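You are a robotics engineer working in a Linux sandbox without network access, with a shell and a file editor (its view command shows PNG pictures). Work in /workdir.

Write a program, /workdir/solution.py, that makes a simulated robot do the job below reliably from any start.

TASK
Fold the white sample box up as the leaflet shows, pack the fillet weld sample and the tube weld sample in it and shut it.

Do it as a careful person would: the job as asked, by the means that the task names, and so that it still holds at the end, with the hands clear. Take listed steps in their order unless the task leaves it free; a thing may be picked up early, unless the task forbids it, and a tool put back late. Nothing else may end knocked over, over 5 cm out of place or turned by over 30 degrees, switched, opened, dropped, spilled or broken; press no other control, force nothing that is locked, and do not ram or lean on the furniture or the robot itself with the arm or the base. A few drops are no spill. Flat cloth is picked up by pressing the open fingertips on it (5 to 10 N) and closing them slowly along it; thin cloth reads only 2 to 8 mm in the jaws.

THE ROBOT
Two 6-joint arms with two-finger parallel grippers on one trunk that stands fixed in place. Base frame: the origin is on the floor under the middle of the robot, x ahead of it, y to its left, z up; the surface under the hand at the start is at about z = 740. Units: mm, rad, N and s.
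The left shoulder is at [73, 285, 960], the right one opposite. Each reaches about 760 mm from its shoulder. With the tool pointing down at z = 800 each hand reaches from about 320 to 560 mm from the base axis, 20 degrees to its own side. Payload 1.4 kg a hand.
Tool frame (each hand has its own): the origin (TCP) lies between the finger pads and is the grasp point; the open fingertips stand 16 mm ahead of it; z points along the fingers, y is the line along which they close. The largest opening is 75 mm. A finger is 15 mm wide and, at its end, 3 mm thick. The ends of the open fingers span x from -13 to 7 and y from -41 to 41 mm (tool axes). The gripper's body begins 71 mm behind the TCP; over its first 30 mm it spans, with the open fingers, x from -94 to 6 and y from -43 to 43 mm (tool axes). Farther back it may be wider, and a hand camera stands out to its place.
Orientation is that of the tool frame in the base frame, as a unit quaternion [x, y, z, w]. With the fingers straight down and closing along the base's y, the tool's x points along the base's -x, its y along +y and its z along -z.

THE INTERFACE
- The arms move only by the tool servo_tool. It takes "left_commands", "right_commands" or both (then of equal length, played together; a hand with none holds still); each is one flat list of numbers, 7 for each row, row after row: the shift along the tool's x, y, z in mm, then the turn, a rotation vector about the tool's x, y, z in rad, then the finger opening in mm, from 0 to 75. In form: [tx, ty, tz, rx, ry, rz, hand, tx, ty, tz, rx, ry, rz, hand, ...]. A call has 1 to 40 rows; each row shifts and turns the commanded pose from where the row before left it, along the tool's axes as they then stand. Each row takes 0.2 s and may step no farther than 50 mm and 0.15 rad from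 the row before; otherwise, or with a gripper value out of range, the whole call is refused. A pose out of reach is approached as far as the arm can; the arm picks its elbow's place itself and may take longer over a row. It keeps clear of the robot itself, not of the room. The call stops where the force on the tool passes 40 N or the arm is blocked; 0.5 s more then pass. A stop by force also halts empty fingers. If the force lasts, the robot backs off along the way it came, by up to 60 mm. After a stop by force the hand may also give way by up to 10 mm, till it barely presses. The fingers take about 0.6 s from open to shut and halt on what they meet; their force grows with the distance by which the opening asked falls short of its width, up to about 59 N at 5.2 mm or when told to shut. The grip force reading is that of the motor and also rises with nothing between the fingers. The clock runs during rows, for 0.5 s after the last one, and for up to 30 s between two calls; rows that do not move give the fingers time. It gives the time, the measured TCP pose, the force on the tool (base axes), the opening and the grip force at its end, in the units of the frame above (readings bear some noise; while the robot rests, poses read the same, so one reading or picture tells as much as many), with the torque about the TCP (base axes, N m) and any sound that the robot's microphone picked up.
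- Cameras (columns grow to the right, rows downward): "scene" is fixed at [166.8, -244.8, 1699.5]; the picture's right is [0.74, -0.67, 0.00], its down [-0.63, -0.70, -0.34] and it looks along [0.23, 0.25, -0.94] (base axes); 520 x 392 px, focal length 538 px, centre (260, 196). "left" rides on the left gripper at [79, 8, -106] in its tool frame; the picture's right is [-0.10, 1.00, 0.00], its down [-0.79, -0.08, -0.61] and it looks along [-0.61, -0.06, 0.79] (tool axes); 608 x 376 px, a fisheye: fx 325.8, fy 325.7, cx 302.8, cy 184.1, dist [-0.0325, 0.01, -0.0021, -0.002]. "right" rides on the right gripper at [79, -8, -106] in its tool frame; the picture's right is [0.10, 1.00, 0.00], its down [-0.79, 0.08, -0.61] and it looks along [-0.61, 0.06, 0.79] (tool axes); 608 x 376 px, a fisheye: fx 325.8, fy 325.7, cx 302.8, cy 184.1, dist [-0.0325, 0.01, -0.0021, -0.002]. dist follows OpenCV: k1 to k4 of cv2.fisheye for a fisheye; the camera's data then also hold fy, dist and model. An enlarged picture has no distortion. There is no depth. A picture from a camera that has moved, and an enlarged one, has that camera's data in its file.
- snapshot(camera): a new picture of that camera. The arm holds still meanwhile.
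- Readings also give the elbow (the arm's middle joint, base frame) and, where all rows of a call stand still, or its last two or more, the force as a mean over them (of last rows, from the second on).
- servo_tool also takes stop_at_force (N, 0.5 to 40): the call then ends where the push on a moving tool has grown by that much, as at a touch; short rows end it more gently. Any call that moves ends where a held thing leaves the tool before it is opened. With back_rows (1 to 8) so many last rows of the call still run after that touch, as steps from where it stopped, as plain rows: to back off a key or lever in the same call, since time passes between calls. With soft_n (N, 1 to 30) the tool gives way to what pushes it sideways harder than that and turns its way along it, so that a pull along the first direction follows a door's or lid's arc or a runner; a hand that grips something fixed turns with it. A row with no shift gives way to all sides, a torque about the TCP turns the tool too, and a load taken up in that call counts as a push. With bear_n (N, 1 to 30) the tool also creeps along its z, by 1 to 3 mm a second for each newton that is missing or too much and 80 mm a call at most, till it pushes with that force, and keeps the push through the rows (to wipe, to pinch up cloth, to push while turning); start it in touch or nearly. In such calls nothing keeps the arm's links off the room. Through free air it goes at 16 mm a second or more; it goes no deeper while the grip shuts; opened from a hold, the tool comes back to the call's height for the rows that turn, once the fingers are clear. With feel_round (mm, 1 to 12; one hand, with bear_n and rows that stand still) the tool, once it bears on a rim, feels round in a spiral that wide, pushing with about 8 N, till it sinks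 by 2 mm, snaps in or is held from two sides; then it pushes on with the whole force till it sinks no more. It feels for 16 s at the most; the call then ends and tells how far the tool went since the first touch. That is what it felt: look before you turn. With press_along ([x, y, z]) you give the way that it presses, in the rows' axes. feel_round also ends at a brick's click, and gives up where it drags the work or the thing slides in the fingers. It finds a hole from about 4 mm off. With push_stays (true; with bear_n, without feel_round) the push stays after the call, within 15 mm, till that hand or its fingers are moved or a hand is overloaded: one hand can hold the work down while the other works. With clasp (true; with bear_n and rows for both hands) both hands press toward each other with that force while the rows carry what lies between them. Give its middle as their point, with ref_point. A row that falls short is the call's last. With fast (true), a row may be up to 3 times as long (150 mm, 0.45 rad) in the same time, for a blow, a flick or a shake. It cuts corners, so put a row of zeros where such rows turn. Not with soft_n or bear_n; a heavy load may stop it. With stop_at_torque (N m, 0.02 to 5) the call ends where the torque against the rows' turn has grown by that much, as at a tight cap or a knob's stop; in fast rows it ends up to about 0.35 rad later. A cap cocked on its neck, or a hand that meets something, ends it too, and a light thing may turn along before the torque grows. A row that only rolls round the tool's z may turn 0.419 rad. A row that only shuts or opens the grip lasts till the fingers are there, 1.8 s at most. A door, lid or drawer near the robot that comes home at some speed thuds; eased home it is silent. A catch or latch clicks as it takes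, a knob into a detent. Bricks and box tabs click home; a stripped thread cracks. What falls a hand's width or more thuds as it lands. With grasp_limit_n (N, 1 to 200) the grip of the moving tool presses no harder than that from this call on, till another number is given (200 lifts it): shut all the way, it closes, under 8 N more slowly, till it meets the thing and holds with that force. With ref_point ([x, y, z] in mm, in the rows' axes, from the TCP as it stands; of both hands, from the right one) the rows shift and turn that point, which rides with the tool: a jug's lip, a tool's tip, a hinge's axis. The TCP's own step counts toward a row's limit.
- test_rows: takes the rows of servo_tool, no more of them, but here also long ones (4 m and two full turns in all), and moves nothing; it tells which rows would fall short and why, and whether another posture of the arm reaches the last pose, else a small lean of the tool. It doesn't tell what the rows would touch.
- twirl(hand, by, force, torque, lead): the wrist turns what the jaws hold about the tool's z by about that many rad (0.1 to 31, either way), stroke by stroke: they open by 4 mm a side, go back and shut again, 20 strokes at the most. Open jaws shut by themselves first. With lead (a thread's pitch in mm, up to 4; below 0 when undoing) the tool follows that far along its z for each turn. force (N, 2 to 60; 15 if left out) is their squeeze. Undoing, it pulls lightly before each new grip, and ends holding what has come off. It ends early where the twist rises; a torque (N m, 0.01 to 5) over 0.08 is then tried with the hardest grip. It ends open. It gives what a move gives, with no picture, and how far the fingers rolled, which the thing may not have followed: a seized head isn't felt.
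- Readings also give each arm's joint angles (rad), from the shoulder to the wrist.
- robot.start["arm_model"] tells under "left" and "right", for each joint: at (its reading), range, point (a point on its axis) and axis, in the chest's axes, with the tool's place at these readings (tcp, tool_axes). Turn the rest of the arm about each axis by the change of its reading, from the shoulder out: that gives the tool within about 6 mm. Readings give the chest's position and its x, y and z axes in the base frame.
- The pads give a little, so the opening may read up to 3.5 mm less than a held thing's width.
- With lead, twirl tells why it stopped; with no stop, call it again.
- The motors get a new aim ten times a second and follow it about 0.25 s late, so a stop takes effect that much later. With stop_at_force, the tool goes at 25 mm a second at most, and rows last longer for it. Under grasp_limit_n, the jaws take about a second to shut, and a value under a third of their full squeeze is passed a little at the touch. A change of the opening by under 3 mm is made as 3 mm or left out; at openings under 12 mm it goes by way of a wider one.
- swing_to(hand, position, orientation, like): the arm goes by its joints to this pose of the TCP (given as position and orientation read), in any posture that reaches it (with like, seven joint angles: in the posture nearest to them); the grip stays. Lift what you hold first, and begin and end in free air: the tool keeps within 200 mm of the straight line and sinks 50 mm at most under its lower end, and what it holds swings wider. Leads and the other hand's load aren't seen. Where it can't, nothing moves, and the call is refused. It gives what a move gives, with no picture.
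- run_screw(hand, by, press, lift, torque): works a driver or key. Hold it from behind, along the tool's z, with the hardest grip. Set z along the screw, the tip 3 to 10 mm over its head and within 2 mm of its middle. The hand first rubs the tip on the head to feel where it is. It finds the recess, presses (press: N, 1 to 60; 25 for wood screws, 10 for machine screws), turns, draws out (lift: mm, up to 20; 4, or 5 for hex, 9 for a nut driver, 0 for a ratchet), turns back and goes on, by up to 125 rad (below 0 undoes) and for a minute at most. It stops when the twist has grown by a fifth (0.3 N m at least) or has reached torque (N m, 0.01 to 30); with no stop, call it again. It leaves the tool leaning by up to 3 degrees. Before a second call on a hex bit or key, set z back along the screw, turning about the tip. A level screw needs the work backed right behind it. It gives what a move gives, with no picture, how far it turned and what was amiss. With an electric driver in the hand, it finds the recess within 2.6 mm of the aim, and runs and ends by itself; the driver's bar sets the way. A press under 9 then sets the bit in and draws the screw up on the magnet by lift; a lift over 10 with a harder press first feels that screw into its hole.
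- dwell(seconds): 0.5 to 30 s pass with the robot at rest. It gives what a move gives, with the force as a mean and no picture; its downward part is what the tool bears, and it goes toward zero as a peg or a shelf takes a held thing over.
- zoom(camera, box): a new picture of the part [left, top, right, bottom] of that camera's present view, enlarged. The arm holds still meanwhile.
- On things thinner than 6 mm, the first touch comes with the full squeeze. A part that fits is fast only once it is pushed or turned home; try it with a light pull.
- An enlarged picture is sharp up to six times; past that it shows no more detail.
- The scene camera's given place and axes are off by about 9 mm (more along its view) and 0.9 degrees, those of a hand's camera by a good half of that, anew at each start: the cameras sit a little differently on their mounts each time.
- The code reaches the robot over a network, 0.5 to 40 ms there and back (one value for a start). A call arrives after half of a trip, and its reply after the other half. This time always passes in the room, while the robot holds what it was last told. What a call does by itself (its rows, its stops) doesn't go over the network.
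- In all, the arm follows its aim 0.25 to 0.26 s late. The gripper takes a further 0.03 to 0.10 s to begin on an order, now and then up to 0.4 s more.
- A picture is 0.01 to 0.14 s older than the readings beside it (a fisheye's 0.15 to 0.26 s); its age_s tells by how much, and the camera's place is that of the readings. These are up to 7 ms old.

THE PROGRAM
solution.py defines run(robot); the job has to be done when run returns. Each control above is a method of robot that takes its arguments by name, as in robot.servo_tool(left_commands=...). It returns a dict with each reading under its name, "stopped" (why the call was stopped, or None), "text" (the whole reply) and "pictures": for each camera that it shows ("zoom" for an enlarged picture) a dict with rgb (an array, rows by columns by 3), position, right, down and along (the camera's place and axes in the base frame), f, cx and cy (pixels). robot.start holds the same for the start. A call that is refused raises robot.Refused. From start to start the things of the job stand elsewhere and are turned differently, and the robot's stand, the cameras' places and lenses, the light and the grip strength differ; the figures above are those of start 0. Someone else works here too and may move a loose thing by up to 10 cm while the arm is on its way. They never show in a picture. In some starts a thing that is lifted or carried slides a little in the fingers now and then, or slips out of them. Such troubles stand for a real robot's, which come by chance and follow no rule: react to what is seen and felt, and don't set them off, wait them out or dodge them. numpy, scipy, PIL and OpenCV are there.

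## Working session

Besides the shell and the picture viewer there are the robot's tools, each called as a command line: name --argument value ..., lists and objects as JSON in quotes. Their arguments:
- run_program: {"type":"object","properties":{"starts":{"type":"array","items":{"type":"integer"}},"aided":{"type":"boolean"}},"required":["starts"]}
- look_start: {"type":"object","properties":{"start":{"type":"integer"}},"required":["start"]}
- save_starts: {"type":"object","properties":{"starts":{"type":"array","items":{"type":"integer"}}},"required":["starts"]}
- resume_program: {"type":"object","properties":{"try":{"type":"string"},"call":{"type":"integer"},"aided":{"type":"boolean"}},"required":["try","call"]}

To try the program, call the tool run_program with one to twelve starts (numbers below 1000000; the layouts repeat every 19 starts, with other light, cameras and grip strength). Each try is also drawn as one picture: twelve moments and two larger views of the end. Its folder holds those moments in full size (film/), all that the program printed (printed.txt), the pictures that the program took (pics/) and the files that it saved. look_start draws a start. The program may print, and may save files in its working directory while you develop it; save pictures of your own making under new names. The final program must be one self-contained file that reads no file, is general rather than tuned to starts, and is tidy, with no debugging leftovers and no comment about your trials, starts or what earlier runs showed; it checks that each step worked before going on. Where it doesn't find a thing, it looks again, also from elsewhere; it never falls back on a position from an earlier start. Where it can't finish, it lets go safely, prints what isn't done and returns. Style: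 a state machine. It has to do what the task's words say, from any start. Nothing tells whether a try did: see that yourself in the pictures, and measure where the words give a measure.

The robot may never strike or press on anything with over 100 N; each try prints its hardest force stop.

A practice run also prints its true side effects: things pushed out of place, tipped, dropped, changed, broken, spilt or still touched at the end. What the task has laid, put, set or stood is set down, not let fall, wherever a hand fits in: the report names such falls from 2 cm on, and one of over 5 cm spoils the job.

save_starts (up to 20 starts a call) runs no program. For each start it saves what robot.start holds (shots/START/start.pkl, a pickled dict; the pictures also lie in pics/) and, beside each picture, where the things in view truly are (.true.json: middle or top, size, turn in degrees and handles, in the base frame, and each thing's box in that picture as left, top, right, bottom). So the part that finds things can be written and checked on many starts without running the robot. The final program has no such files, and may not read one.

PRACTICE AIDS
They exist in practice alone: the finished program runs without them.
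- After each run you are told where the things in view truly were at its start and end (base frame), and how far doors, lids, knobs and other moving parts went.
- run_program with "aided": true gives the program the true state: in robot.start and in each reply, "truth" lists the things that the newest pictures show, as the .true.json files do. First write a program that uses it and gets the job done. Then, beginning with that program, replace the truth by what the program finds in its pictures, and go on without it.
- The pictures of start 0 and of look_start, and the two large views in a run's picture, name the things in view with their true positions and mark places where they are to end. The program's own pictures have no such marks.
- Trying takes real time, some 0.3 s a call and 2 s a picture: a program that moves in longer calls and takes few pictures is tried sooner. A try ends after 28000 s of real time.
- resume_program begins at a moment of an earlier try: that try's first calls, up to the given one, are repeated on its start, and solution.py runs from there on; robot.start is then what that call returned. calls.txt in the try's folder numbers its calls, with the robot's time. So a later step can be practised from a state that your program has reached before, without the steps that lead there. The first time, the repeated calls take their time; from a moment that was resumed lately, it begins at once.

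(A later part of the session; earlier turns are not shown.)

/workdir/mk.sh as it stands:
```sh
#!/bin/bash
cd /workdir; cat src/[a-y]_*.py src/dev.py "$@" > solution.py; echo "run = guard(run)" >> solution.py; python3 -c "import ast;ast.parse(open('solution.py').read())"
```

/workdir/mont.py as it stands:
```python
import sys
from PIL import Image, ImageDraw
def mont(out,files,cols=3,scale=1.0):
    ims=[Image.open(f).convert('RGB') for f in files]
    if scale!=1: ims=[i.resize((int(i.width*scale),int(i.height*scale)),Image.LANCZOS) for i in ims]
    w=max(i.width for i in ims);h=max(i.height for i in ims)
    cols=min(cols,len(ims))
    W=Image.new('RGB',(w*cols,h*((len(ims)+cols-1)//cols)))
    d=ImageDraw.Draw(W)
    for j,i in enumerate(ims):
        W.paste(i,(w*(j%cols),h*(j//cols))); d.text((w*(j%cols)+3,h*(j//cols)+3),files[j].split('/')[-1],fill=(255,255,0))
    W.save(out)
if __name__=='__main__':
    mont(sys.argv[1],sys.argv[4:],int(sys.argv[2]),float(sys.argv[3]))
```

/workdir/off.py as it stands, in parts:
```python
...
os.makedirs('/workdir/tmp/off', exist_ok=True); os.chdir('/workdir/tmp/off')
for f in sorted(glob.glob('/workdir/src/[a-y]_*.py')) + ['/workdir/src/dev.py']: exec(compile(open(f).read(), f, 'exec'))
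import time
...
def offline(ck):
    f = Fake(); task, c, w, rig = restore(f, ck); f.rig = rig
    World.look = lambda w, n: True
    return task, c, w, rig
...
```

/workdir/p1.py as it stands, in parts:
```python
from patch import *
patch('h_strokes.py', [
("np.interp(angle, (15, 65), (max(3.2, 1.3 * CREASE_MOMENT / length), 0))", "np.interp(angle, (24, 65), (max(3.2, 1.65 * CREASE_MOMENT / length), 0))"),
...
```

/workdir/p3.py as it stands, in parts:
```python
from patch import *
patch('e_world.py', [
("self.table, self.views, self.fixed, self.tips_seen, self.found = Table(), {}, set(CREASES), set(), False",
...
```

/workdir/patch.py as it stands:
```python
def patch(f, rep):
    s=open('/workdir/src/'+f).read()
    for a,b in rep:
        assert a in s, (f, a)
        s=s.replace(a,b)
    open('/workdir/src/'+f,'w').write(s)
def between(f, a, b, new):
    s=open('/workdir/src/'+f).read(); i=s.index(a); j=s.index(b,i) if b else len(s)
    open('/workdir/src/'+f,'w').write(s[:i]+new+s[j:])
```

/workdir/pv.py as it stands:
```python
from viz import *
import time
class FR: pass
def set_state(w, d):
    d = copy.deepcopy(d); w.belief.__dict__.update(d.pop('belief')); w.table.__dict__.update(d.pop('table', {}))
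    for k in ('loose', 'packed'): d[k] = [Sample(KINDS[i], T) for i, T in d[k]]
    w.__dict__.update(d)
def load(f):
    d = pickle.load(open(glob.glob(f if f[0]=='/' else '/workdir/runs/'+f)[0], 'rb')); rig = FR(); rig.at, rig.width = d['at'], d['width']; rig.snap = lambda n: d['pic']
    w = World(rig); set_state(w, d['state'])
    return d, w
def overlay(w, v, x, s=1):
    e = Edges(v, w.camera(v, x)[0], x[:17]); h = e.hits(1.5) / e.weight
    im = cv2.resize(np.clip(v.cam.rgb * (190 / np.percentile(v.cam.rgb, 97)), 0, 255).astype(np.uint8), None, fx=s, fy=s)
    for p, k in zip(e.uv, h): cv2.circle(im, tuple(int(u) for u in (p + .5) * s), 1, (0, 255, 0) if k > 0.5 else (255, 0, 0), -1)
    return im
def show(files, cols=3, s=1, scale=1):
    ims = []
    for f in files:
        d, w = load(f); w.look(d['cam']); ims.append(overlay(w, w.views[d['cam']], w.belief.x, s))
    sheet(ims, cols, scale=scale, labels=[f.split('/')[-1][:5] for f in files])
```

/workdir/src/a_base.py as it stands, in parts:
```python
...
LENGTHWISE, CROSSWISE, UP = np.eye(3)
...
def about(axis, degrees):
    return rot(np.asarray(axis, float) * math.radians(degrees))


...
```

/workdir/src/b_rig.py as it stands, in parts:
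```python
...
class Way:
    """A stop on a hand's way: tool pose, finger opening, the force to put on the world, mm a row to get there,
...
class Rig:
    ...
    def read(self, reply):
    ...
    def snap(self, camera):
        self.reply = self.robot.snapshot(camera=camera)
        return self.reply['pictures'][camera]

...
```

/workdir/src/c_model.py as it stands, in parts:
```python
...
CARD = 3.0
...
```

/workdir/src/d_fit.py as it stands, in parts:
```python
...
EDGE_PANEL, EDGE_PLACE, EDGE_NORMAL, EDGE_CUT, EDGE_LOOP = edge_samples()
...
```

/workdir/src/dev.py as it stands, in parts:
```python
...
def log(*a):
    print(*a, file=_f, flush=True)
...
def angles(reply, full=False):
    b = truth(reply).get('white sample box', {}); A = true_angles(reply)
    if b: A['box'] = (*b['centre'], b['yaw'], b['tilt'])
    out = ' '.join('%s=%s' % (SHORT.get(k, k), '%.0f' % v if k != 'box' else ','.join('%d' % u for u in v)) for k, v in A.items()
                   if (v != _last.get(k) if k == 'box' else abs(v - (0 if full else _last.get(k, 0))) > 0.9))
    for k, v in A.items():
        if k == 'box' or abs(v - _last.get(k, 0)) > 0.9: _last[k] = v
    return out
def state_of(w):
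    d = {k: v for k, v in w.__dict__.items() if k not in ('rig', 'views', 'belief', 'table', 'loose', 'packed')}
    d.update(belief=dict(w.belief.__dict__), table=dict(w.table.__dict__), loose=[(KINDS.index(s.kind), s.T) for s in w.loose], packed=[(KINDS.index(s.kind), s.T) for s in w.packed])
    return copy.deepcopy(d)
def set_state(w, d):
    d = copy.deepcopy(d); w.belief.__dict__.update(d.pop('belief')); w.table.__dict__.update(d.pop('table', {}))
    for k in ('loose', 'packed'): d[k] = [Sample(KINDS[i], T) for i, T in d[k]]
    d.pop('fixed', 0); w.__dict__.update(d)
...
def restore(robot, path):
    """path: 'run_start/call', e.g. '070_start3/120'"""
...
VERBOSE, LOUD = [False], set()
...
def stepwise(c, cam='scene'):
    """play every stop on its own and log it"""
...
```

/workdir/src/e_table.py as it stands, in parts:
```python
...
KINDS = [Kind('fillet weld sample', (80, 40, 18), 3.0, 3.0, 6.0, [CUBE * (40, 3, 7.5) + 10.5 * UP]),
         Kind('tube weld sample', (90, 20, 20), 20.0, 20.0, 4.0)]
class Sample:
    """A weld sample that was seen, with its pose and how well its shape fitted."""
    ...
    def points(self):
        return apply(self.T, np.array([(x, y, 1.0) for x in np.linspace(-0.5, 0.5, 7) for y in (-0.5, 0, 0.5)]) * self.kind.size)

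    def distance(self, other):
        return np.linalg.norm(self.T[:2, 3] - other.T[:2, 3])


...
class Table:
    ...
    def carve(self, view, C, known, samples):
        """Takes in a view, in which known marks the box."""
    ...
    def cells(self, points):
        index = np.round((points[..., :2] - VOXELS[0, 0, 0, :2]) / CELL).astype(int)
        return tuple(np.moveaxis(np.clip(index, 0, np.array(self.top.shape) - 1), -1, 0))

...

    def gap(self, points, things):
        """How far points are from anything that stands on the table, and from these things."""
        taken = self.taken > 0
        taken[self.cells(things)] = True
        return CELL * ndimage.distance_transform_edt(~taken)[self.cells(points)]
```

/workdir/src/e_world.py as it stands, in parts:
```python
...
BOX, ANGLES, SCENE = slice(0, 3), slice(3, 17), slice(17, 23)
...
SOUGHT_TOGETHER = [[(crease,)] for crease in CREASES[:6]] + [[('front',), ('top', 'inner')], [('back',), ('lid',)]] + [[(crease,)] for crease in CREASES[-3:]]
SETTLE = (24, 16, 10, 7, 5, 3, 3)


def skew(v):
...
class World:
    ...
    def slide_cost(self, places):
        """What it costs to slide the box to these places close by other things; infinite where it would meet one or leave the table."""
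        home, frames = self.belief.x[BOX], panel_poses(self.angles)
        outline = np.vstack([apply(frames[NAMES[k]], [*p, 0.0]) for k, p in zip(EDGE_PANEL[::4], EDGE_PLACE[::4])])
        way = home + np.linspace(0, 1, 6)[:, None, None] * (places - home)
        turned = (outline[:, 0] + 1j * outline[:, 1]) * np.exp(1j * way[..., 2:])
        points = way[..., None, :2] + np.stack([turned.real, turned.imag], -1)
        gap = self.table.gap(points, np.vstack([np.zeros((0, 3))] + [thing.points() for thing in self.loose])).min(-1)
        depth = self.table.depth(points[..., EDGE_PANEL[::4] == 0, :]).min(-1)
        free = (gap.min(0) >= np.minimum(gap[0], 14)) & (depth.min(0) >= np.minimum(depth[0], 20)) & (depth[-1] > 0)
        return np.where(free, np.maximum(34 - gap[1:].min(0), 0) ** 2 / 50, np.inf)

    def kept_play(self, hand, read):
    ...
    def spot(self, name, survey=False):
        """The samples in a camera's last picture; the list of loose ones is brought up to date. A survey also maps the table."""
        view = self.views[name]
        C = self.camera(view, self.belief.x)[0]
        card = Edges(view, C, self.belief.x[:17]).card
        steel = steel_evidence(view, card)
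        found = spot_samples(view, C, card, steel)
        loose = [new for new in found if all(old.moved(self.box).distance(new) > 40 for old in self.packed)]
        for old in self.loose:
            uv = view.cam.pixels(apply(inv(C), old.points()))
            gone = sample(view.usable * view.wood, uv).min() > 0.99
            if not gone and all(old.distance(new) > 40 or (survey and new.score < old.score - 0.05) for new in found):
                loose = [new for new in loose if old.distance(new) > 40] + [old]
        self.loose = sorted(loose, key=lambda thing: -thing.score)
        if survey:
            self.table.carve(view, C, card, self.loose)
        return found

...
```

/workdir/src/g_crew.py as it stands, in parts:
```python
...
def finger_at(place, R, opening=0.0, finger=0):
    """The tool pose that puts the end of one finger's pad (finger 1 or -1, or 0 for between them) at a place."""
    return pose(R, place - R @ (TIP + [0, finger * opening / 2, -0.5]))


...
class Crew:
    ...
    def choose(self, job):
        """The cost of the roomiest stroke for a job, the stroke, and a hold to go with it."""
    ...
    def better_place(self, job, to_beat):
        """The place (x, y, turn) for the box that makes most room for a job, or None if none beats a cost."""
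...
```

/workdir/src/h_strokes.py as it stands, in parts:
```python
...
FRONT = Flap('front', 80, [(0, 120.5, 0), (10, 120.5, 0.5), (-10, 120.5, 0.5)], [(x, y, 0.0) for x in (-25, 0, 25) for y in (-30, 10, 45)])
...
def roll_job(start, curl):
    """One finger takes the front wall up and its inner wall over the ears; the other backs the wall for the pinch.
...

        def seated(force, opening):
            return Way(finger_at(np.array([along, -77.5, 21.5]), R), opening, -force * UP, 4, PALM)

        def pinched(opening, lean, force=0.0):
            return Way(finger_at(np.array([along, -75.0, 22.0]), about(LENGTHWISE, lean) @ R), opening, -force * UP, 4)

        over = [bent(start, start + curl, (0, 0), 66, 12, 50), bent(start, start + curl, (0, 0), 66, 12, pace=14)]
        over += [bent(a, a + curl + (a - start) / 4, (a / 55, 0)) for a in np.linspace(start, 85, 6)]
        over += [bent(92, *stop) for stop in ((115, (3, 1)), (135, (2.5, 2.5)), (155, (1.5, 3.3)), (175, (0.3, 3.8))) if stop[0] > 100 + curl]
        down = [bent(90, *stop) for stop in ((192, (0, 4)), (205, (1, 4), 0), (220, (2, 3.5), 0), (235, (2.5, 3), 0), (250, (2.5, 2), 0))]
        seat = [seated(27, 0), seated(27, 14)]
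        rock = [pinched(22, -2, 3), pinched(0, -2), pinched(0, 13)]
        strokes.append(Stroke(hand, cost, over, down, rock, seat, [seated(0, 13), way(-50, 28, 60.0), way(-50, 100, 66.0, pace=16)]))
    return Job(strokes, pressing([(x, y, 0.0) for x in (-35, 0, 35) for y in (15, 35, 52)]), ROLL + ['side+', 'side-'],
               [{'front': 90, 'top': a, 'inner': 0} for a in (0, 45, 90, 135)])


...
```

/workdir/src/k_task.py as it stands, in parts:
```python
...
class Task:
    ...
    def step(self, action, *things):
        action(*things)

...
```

```bash
cd /workdir && python3 - <<'E'
from patch import *
patch('e_world.py',[("""            if not gone and all(old.distance(new) > 40 or (survey and new.score < old.score - 0.05) for new in found):
                loose = [new for new in loose if old.distance(new) > 40] + [old]
        self.loose = sorted(loose, key=lambda thing: -thing.score)
        if survey:
            self.table.carve(view, C, card, self.loose)
""","""            same = [new for new in found if old.distance(new) < 40]
            if not gone and all(survey and new.score < old.score - 0.05 for new in same):
                loose = [new for new in loose if new not in same] + [old]
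            for new in same:
                new.score = max(new.score, old.score)
        loose.sort(key=lambda thing: -thing.score)
        self.loose = [thing for k, thing in enumerate(loose) if thing.score > SURE or k < len(KINDS) - len(self.packed)]
        if survey:
            self.table.carve(view, C, card, [thing for thing in loose if thing.score > SURE])
"""),("SETTLE = (24, 16, 10, 7, 5, 3, 3)\n","SETTLE = (24, 16, 10, 7, 5, 3, 3)\nSURE = 0.76  # What fits a sample's shape less well may be something else.\n")])
s=open('src/dev.py').read()
s=s.replace("loose=[(KINDS.index(s.kind), s.T) for s in w.loose]","loose=[(KINDS.index(s.kind), s.T, s.score) for s in w.loose]").replace("[Sample(KINDS[i], T) for i, T in d[k]]","[Sample(KINDS[i], *T) for i, *T in d[k]]")
open('src/dev.py','w').write(s)
s=open('pv.py').read().replace("[Sample(KINDS[i], T) for i, T in d[k]]","[Sample(KINDS[i], *T) for i, *T in d[k]]"); open('pv.py','w').write(s)
E
cat > t55.py <<'E'
exec(open('/workdir/off.py').read())
task,c,w,rig=offline('087_start14/414'); w.loose=w.loose[:2]; c.hold=None
job=roll_job(27,0)
home=w.belief.x[BOX].copy()
t=time.time(); print(c.better_place(job,np.inf), time.time()-t)
for yaw in (-30,-15,0,15,30):
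    print('yaw',yaw)
    for x in (325,350,375,400):
        row=''
        for y in (-35,0,35,70,105,140):
            p=np.array([x,y,math.radians(yaw)]); w.belief.x[BOX]=home; s=w.slide_cost(p[None])[0]; w.belief.x[BOX]=p
            row+=' %4.0f/%4.0f'%(s,c.choose(job)[0])
        print(x,row)
E
python3 t55.py; python3 mont.py tmp/a.png 1 1.5 runs/087_start14/pics/*scene.png 2>/dev/null | head -1; ls runs/087_start14/pics | head -3
```

```text
None 5.045064926147461
yaw -30
325   inf/ inf  inf/ inf  inf/ inf  inf/ inf  inf/ inf  inf/ inf
350   inf/ inf  inf/ inf  inf/ inf  inf/ inf  inf/ inf  inf/ inf
375   inf/  22  inf/  22  inf/  22  inf/  21  inf/  21  inf/  21
400   inf/  20  inf/  20  inf/  20  inf/  20  inf/  20  inf/  20
yaw -15
325   inf/  25  inf/  25  inf/  23  inf/  23  inf/  20  inf/  20
350   inf/  21  inf/  22  inf/  23  inf/  20  inf/  20  inf/  21
375   inf/  20  inf/  20  inf/  20  inf/  20  inf/  21  inf/  22
400   inf/  20  inf/  20  inf/  20  inf/  20  inf/  20  inf/  21
yaw 0
325   inf/  23  inf/  23  inf/  31  inf/  31  inf/  26  inf/  26
350   inf/  20  inf/  20  inf/  21  inf/  23  inf/  23  inf/  27
375   inf/  21  inf/  23  inf/  26  inf/  22  inf/  29  inf/ inf
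400   inf/  26  inf/  25  inf/  27  inf/  32  inf/ inf  inf/ inf
yaw 15
325   inf/  32  inf/  35  inf/  32  inf/  35  inf/  45  inf/ inf
350   inf/  25  inf/  27  inf/  31  inf/  41  inf/ inf  inf/ inf
375   inf/  34  inf/  37  inf/  49  inf/ inf  inf/ inf  inf/ inf
400   inf/ inf  inf/ inf  inf/ inf  inf/ inf  inf/ inf  inf/ inf
yaw 30
325   inf/  41  inf/ inf  inf/ inf    4/ inf    3/ inf    1/ inf
350   inf/ inf  inf/ inf  inf/ inf  inf/ inf  inf/ inf  inf/ inf
375   inf/ inf  inf/ inf  inf/ inf  inf/ inf  inf/ inf  inf/ inf
400   inf/ inf  inf/ inf  inf/ inf  inf/ inf  inf/ inf  inf/ inf
000_left.json
000_left.png
000_right.json
```

```bash
cd /workdir && python3 mont.py tmp/a.png 2 1.0 runs/087_start14/pics/000_scene.png $(ls runs/087_start14/pics/*scene.png | tail -1) $(ls runs/087_start14/pics/*left.png | sed -n 4p) $(ls runs/087_start14/pics/*left.png | tail -2 | head -1)
```

```text
(no output)
```

View /workdir/tmp/a.png

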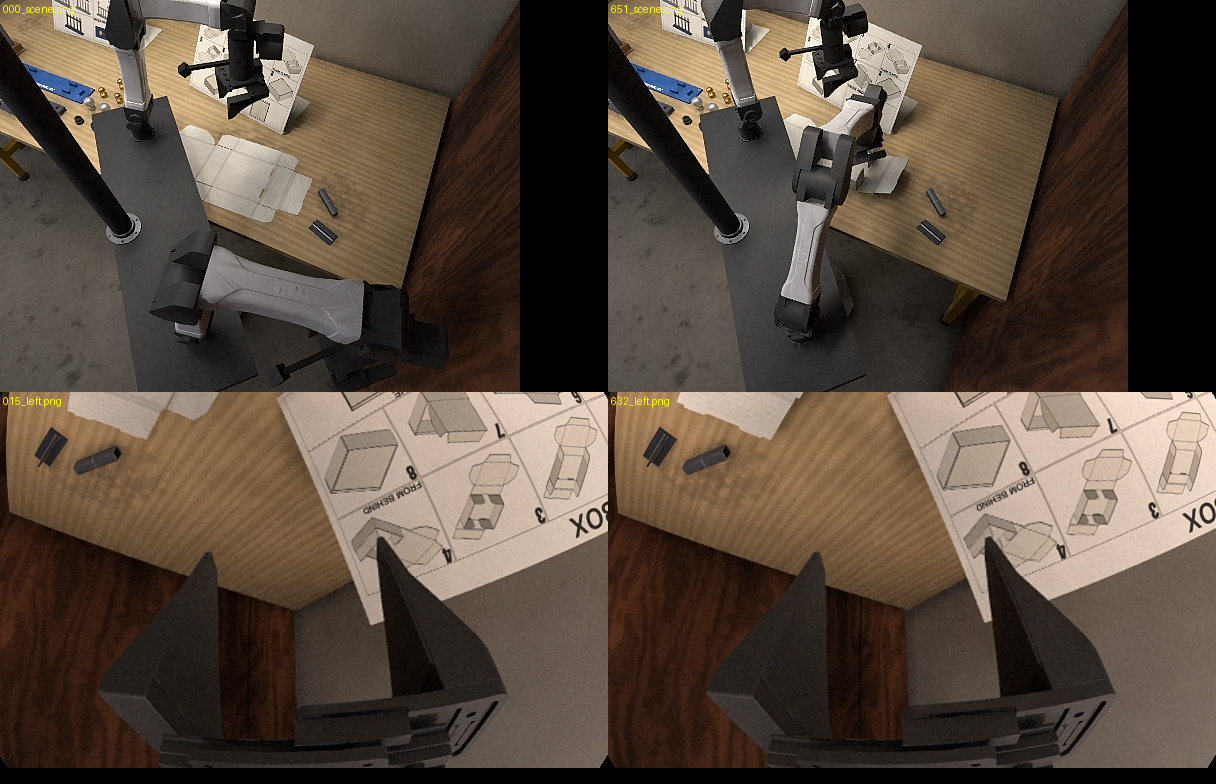

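```bash
cd /workdir && python3 - <<'E'
from patch import *
patch('e_world.py',[("""        gap = self.table.gap(points, np.vstack([np.zeros((0, 3))] + [thing.points() for thing in self.loose])).min(-1)
        depth = self.table.depth(points[..., EDGE_PANEL[::4] == 0, :]).min(-1)
        free = (gap.min(0) >= np.minimum(gap[0], 14)) & (depth.min(0) >= np.minimum(depth[0], 20)) & (depth[-1] > 0)
        return np.where(free, np.maximum(34 - gap[1:].min(0), 0) ** 2 / 50, np.inf)
""","""        gap = np.minimum(self.table.gap(points).min(-1), self.table.gap(points[..., outline[:, 2] < 30, :], self.loose).min(-1))
        depth = self.table.depth(way)
        free = (gap.min(0) >= np.minimum(gap[0], 14)) & (depth.min(0) >= np.minimum(depth[0], 75))
        return np.where(free, np.maximum(34 - gap[1:].min(0), 0) ** 2 / 50 + np.maximum(120 - depth[-1], 0) ** 2 / 200, np.inf)
""")])
patch('e_table.py',[('''    def gap(self, points, things):
        """How far points are from anything that stands on the table, and from these things."""
        taken = self.taken > 0
        taken[self.cells(things)] = True
''','''    def gap(self, points, samples=()):
        """How far points are from anything that stands on the table, and from these samples."""
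        taken = self.taken > 0
        for thing in samples:
            taken[self.cells(thing.points())] = True
''')])
E
python3 t55.py
```

```text
[325.   0.   0.] 7.792516231536865
yaw -30
325   inf/ inf  inf/ inf  inf/ inf  inf/ inf  inf/ inf  inf/ inf
350   inf/ inf  inf/ inf  inf/ inf  inf/ inf  inf/ inf  inf/ inf
375   inf/  22  inf/  22  inf/  22  inf/  21  inf/  21  inf/  21
400   inf/  20  inf/  20  inf/  20  inf/  20  inf/  20  inf/  20
yaw -15
325   inf/  25  inf/  25  inf/  23  inf/  23  inf/  20  inf/  20
350   inf/  21  inf/  22  inf/  23  inf/  20  inf/  20  inf/  21
375   inf/  20  inf/  20  inf/  20  inf/  20  inf/  21  inf/  22
400   inf/  20  inf/  20  inf/  20  inf/  20  inf/  20  inf/  21
yaw 0
325    12/  23    8/  23  inf/  31  inf/  31  inf/  26  inf/  26
350   inf/  20  inf/  20  inf/  21  inf/  23  inf/  23  inf/  27
375   inf/  21  inf/  23  inf/  26  inf/  22  inf/  29  inf/ inf
400   inf/  26  inf/  25  inf/  27  inf/  32  inf/ inf  inf/ inf
yaw 15
325   inf/  32  inf/  35    1/  32    1/  35  inf/  45  inf/ inf
350   inf/  25  inf/  27    4/  31  inf/  41  inf/ inf  inf/ inf
375   inf/  34  inf/  37  inf/  49  inf/ inf  inf/ inf  inf/ inf
400   inf/ inf  inf/ inf  inf/ inf  inf/ inf  inf/ inf  inf/ inf
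yaw 30
325   inf/  41  inf/ inf    0/ inf    0/ inf    0/ inf    0/ inf
350   inf/ inf  inf/ inf    4/ inf    4/ inf    0/ inf    1/ inf
375   inf/ inf  inf/ inf  inf/ inf  inf/ inf    3/ inf  inf/ inf
400   inf/ inf  inf/ inf  inf/ inf  inf/ inf  inf/ inf  inf/ inf
```

```bash
cd /workdir && cat src/i_pack.py
```

```text
# Places (x, y, turn) in the box; the first two go together, and so do the last two.
BERTHS = [(0, -32, 0), (0, 40, 0), (-34, 8, 90), (34, 8, 90)]
CARRY_HEIGHT, SIGHT_HEIGHT, PICK_OPENING = 95.0, 85.0, 50.0


def grip(kind, finger, slant, lean=0.0, skew=0.0):
    """The tool's pose in a sample's frame, with the fingers' lowest corner just clear of what is under them."""
    R = about(UP, skew) @ about(LENGTHWISE, lean) @ about(CROSSWISE, slant) @ aim(-UP, finger * CROSSWISE)
    T = finger_at(np.zeros(3), R)
    ends = np.vstack([(FINGER_END + [0, kind.thickness / 2 + 6, 0]) * [1, s, 1] for s in (1, -1)])
    return pose(p=(kind.clearance - apply(T, ends)[:, 2].min()) * UP) @ T


def about_end(kind, tilt, lean):
    """A sample tipped along and across its length, resting on its lowest edge."""
    rise = kind.size[:2] / 2 @ np.abs(np.sin(np.radians([tilt, lean])))
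    return pose(about(CROSSWISE, tilt) @ about(LENGTHWISE, lean), rise * UP)


class Carry:
    """A way to pack a sample: the hand, its grip in the sample's frame, its pose in the box frame, and where the sample then lies."""

    def __init__(self, hand, pick, place, packed):
        self.hand, self.pick, self.place, self.packed = hand, pick, place, packed


def plan_carry(crew, thing):
    """The easiest way to take a sample to a free berth; None if there is none."""
    world, card, kind = crew.world, crew.card(), thing.kind
    others = [other.moved(world.box) for other in world.packed] + [other for other in world.loose if other is not thing]
    others = np.vstack([world.table.obstacles] + [other.points() for other in others])
    berths = [Sample(kind, on_table(x, y, turn + flip, CARD)) for x, y, turn in BERTHS for flip in (0, 180)]
    berths = [b for b in berths if np.linalg.norm(b.moved(world.box).points()[:, None, :2] - others[:, :2], axis=-1).min(initial=99) > 14]
    grips = list(itertools.product((1, -1), range(-40, 41, 10)))
    turns = list(itertools.product((0, 12, -12, 24, -24), (0, 14, -14, 28, -28)))
    picks = np.array([[grip(kind, *one, *turn) for turn in turns] for one in grips])
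    pick_cost = np.array([[(slant / 20) ** 2 + (lean / 8) ** 2 + (skew / 10) ** 2 for lean, skew in turns] for _, slant in grips])
    ends = list(itertools.product(berths, (0, 10, -10), (0, 10, -10)))
    sets = np.array([[berth.T @ about_end(kind, tilt, lean) @ grip(kind, *one) for berth, tilt, lean in ends] for one in grips])
    set_cost = np.array([(tilt / 5) ** 2 + (lean / 5) ** 2 for _, tilt, lean in ends])

    def room(hand, T, opening, height):
        flat = T.reshape(-1, 4, 4)
        stops = [Poses(world, hand, hovering(flat, h), opening, NO_PUSH) for h in (0, height)]
        gaps = [np.minimum.reduce([p.room, p.gap_to(card, 6), p.gap_to(others, 8)]) for p in stops]
        return np.minimum(*gaps).reshape(T.shape[:2])

    best = (np.inf, None)
    for hand in HANDS if berths else ():
        taking = pick_cost + tightness(room(hand, thing.T @ picks, PICK_OPENING, SIGHT_HEIGHT))
        if np.isfinite(taking).any():
            setting = set_cost + tightness(room(hand, world.box @ sets, kind.thickness + 14, CARRY_HEIGHT))
            total = taking.min(1) + setting.min(1)
            g = total.argmin()
            if total[g] < best[0]:
                k = setting[g].argmin()
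                best = (total[g], Carry(hand, picks[g, taking[g].argmin()], sets[g, k], ends[k][0]))
    return best[1]


def sight(crew, hand, thing):
    """The sample as a hand's camera now finds it, turned the same way round; None if it is nowhere near."""
    for _ in crew.looks(hand, thing.T[:3, 3]):
        found = [new for new in crew.world.spot(hand) if new.distance(thing) < 130 and new.score > 0.7]
        if found:
            new = min(found, key=thing.distance)
            new.T = new.T @ on_table(0, 0, 180 * (new.T[:3, 0] @ thing.T[:3, 0] < 0))
            return new
    return None


def carry(crew, thing, plan):
    """Grips a sample and sets it down in the box; True if it was still held when it got there."""
    world, rig, hand, wide, T = crew.world, crew.rig, plan.hand, PICK_OPENING, thing.T @ plan.pick

    def go(*ways, **options):
        return rig.move(hand, *[Way(world.reading_for(hand, w.T), w.opening, w.push, w.pace) for w in ways], **options)

    def holding():
        return 1.0 < rig.width[hand] < 42

    def set_down(T):
        go(Way(hovering(T, 10), 0.0, UP, 14), Way(T, 0.0, -2 * UP, 3), rest=2)
        held, loose = holding(), rig.width[hand] + 15
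        go(Way(T, loose, pace=4), Way(T, loose), Way(hovering(T, CARRY_HEIGHT), loose, pace=14))
        return held

    go(Way(hovering(T, 22), wide, pace=16))
    rig.settle(hand)
    go(Way(T, wide, pace=6))
    go(Way(T, 0.0, pace=6), rest=4)
    if not holding():
        go(Way(T, wide, pace=8), Way(hovering(T, SIGHT_HEIGHT), wide, pace=16))
        return False
    go(Way(hovering(T, 10), 0.0, UP, 6), Way(hovering(T, SIGHT_HEIGHT), 0.0, UP, 16))
    try:
        crew.travel(hand, world.box @ hovering(plan.place, CARRY_HEIGHT), 0.0)
    except Trouble:
        if holding():
            crew.travel(hand, hovering(T, SIGHT_HEIGHT), 0.0)
            set_down(T)
        return False
    world.look(hand)
    return holding() and set_down(world.box @ plan.place)
```

```bash
cd /workdir && python3 - <<'E'
from patch import *
patch('h_strokes.py',[("""        def seated(force, opening):
""","""        def backed(wall, force=0.0, opening=75.0, off=0.0, rise=0.0, pace=6.0):
            place = FRONT.place(along, wall, 58.3, -CARD / 2) + [0, -off, rise - 9]
            return Way(finger_at(place, about(LENGTHWISE, 13) @ R, opening, finger), opening, force * CROSSWISE, pace)

        def seated(force, opening):
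"""),("""        seat = [seated(27, 0), seated(27, 14)]
""","""        if curl > 90:  # The chain is rolled already, so the outer finger takes it up.
            over = [backed(start, off=12, rise=55), backed(start, off=12, pace=12)]
            over += [backed(a, np.interp(a, (start, 90), (1, 3.8))) for a in np.linspace(start, 90, 4)] + [backed(90, 3.8, 52)]
            down = down[1:]
        seat = [seated(27, 0), seated(27, 14)]
""")])
E
cat > exp21.py <<'E'


def run(robot):
    task, c, w, rig = restore(robot, '087_start5/406')
    LOUD.add('roll_front'); stepwise(c)
    task.step(task.roll_front)
    rig.snap('scene'); log(angles(rig.reply, True))
E
./mk.sh exp21.py
```

```text
(no output)
```

resume_program --try "runs/087_start5" --call 406 --aided true

```text
start 5: the program ran to its end; ended at 826 s after 16 calls; force stops 0; side effects: sample box is still touched; picture: runs/094_start5/film.png
truly, at the start (base frame, mm): white sample box middle [469.0, 127.0, 741.0], turned 9.0 degrees; fillet weld sample middle [575.0, -111.0, 749.0], turned 61.0 degrees; white sample box inside top [469.0, 129.0, 743.0], turned 9.0 degrees; tube weld sample middle [413.0, -221.0, 751.0], turned 122.0 degrees; white sample box left side middle [365.0, 110.0, 741.0], turned to -0.0 degrees (shut 90.0, open 0.0); white sample box left back ear middle [348.0, 216.0, 741.0], turned to 0.0 degrees (shut 90.0, open 0.0); white sample box left front ear middle [383.0, 4.0, 741.0], turned to -0.0 degrees (shut 90.0, open 0.0); white sample box back wall middle [451.0, 237.0, 741.0], turned to -0.0 degrees (shut 90.0, open 0.0); white sample box left lid wing middle [340.0, 329.0, 741.0], turned to 0.0 degrees (shut 90.0, open 0.0); white sample box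 front wall middle [487.0, 18.0, 741.0], turned to -0.0 degrees (shut 90.0, open 0.0); white sample box lid middle [434.0, 341.0, 741.0], turned to 0.0 degrees (shut 90.0, open 0.0); white sample box wall top middle [493.0, -14.0, 741.0], turned to -0.0 degrees (shut 90.0, open 0.0); white sample box inner wall middle [498.0, -45.0, 741.0], turned to -0.0 degrees (shut 90.0, open 0.0); white sample box right side middle [574.0, 145.0, 741.0], turned to -0.0 degrees (shut 90.0, open 0.0); white sample box right back ear middle [556.0, 251.0, 741.0], turned to 0.0 degrees (shut 90.0, open 0.0); white sample box right front ear middle [591.0, 38.0, 741.0], turned to -0.0 degrees (shut 90.0, open 0.0)
truly, at the end (base frame, mm): white sample box middle [381.0, 71.0, 741.0], turned 1.0 degrees; fillet weld sample middle [575.0, -111.0, 749.0], turned 61.0 degrees; white sample box inside top [381.0, 73.0, 743.0], turned 1.0 degrees; tube weld sample middle [413.0, -221.0, 751.0], turned 122.0 degrees; white sample box left side middle [304.0, 70.0, 771.0], turned to 88.3 degrees (shut 90.0, open 0.0); white sample box left back ear middle [332.0, 147.0, 771.0], turned to 93.5 degrees (shut 90.0, open 0.0); white sample box inner wall middle [382.0, -19.0, 803.0], turned to 69.2 degrees (shut 90.0, open 0.0); white sample box wall top middle [383.0, -46.0, 791.0], turned to 40.2 degrees (shut 90.0, open 0.0); white sample box left front ear middle [334.0, -9.0, 771.0], turned to 87.8 degrees (shut 90.0, open 0.0); white sample box front wall middle [382.0, -28.0, 764.0], turned to 51.8 degrees (shut 90.0, open 0.0); white sample box back wall middle [380.0, 182.0, 741.0], turned to 0.0 degrees (shut 90.0, open 0.0); white sample box right back ear middle [429.0, 146.0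, 771.0], turned to 98.5 degrees (shut 90.0, open 0.0); white sample box right side middle [459.0, 72.0, 771.0], turned to 88.3 degrees (shut 90.0, open 0.0); white sample box right front ear middle [430.0, -7.0, 771.0], turned to 87.8 degrees (shut 90.0, open 0.0); white sample box lid middle [379.0, 288.0, 742.0], turned to -0.0 degrees (shut 90.0, open 0.0); white sample box left lid wing middle [284.0, 290.0, 742.0], turned to 0.1 degrees (shut 90.0, open 0.0)
truly, parts that move: white sample box left side turns from 90 (shut) to 0 (open) degrees: -0 at the start, -0 to 88.6 on the way, 88.3 at the end; white sample box left back ear turns from 90 (shut) to 0 (open) degrees: 0 at the start, 0 to 93.6 on the way, 93.5 at the end; white sample box left front ear turns from 90 (shut) to 0 (open) degrees: -0 at the start, -0 to 104.3 on the way, 87.8 at the end; white sample box back wall turns from 90 (shut) to 0 (open) degrees: -0 at the start, -0 to -0 on the way, 0 at the end; white sample box left lid wing turns from 90 (shut) to 0 (open) degrees: 0 at the start, 0 to 0.1 on the way, 0.1 at the end; white sample box front wall turns from 90 (shut) to 0 (open) degrees: -0 at the start, -0 to 91.8 on the way, 51.8 at the end; white sample box lid turns from 90 (shut) to 0 (open) degrees: 0 at the start, 0 to 0 on the way, -0 at the end; white sample box wall top turns from 90 (shut) to 0 (open) degrees: -0 at the start, -0 to 70.1 on the way, 40.2 at the end
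```

```bash
cd /workdir && cat runs/094_start5/log.txt | cut -c1-150 | head -50
```

```text
STATE 406 t0 cpu0 roll_front
  look 412 l 0.82/384 err [ 0 -2 -1] fe++6 fe-+8 T+13 I-13 
  look 417 r 0.89/110 err [-1  0 -1] fe++6 fe-+8 T+13 I-13 
  look 421 r 0.88/115 err [-1  0 -1] fe++6 fe-+8 T+13 I-13 
 TROUBLE 422 no room to work on the front
        ~~~~^^^^^^^^^^^^^^^^^^^^^^^^^^^^^^^^^^^^^^^^^^^^^^^^^^^^^^^^^^^^^^^^^^^^^^^
  File "solution.py", line 2297, in roll
    stroke = crew.prepare(job)
  File "solution.py", line 2741, in pr
    s = prepare(self, job); self.rig.snap(cam); log('   sees', angles(self.rig.reply, True)); return s
  File "solution.py", line 2704, in _pr
    s = _prepare(self, job); log(' job', self.rig.robot.n, tell(self, s), 'margin %d' % job.margin * (job.margin > 0)); VERBOSE[0] = v
  File "solution.py", line 1780, in prepare
    stroke = self.arrange(job)
  File "solution.py", line 1768, in arrange
    raise NoRoom(f'no room to work on the {job.worked[0]}')
<run_path>.NoRoom: no room to work on the front
```

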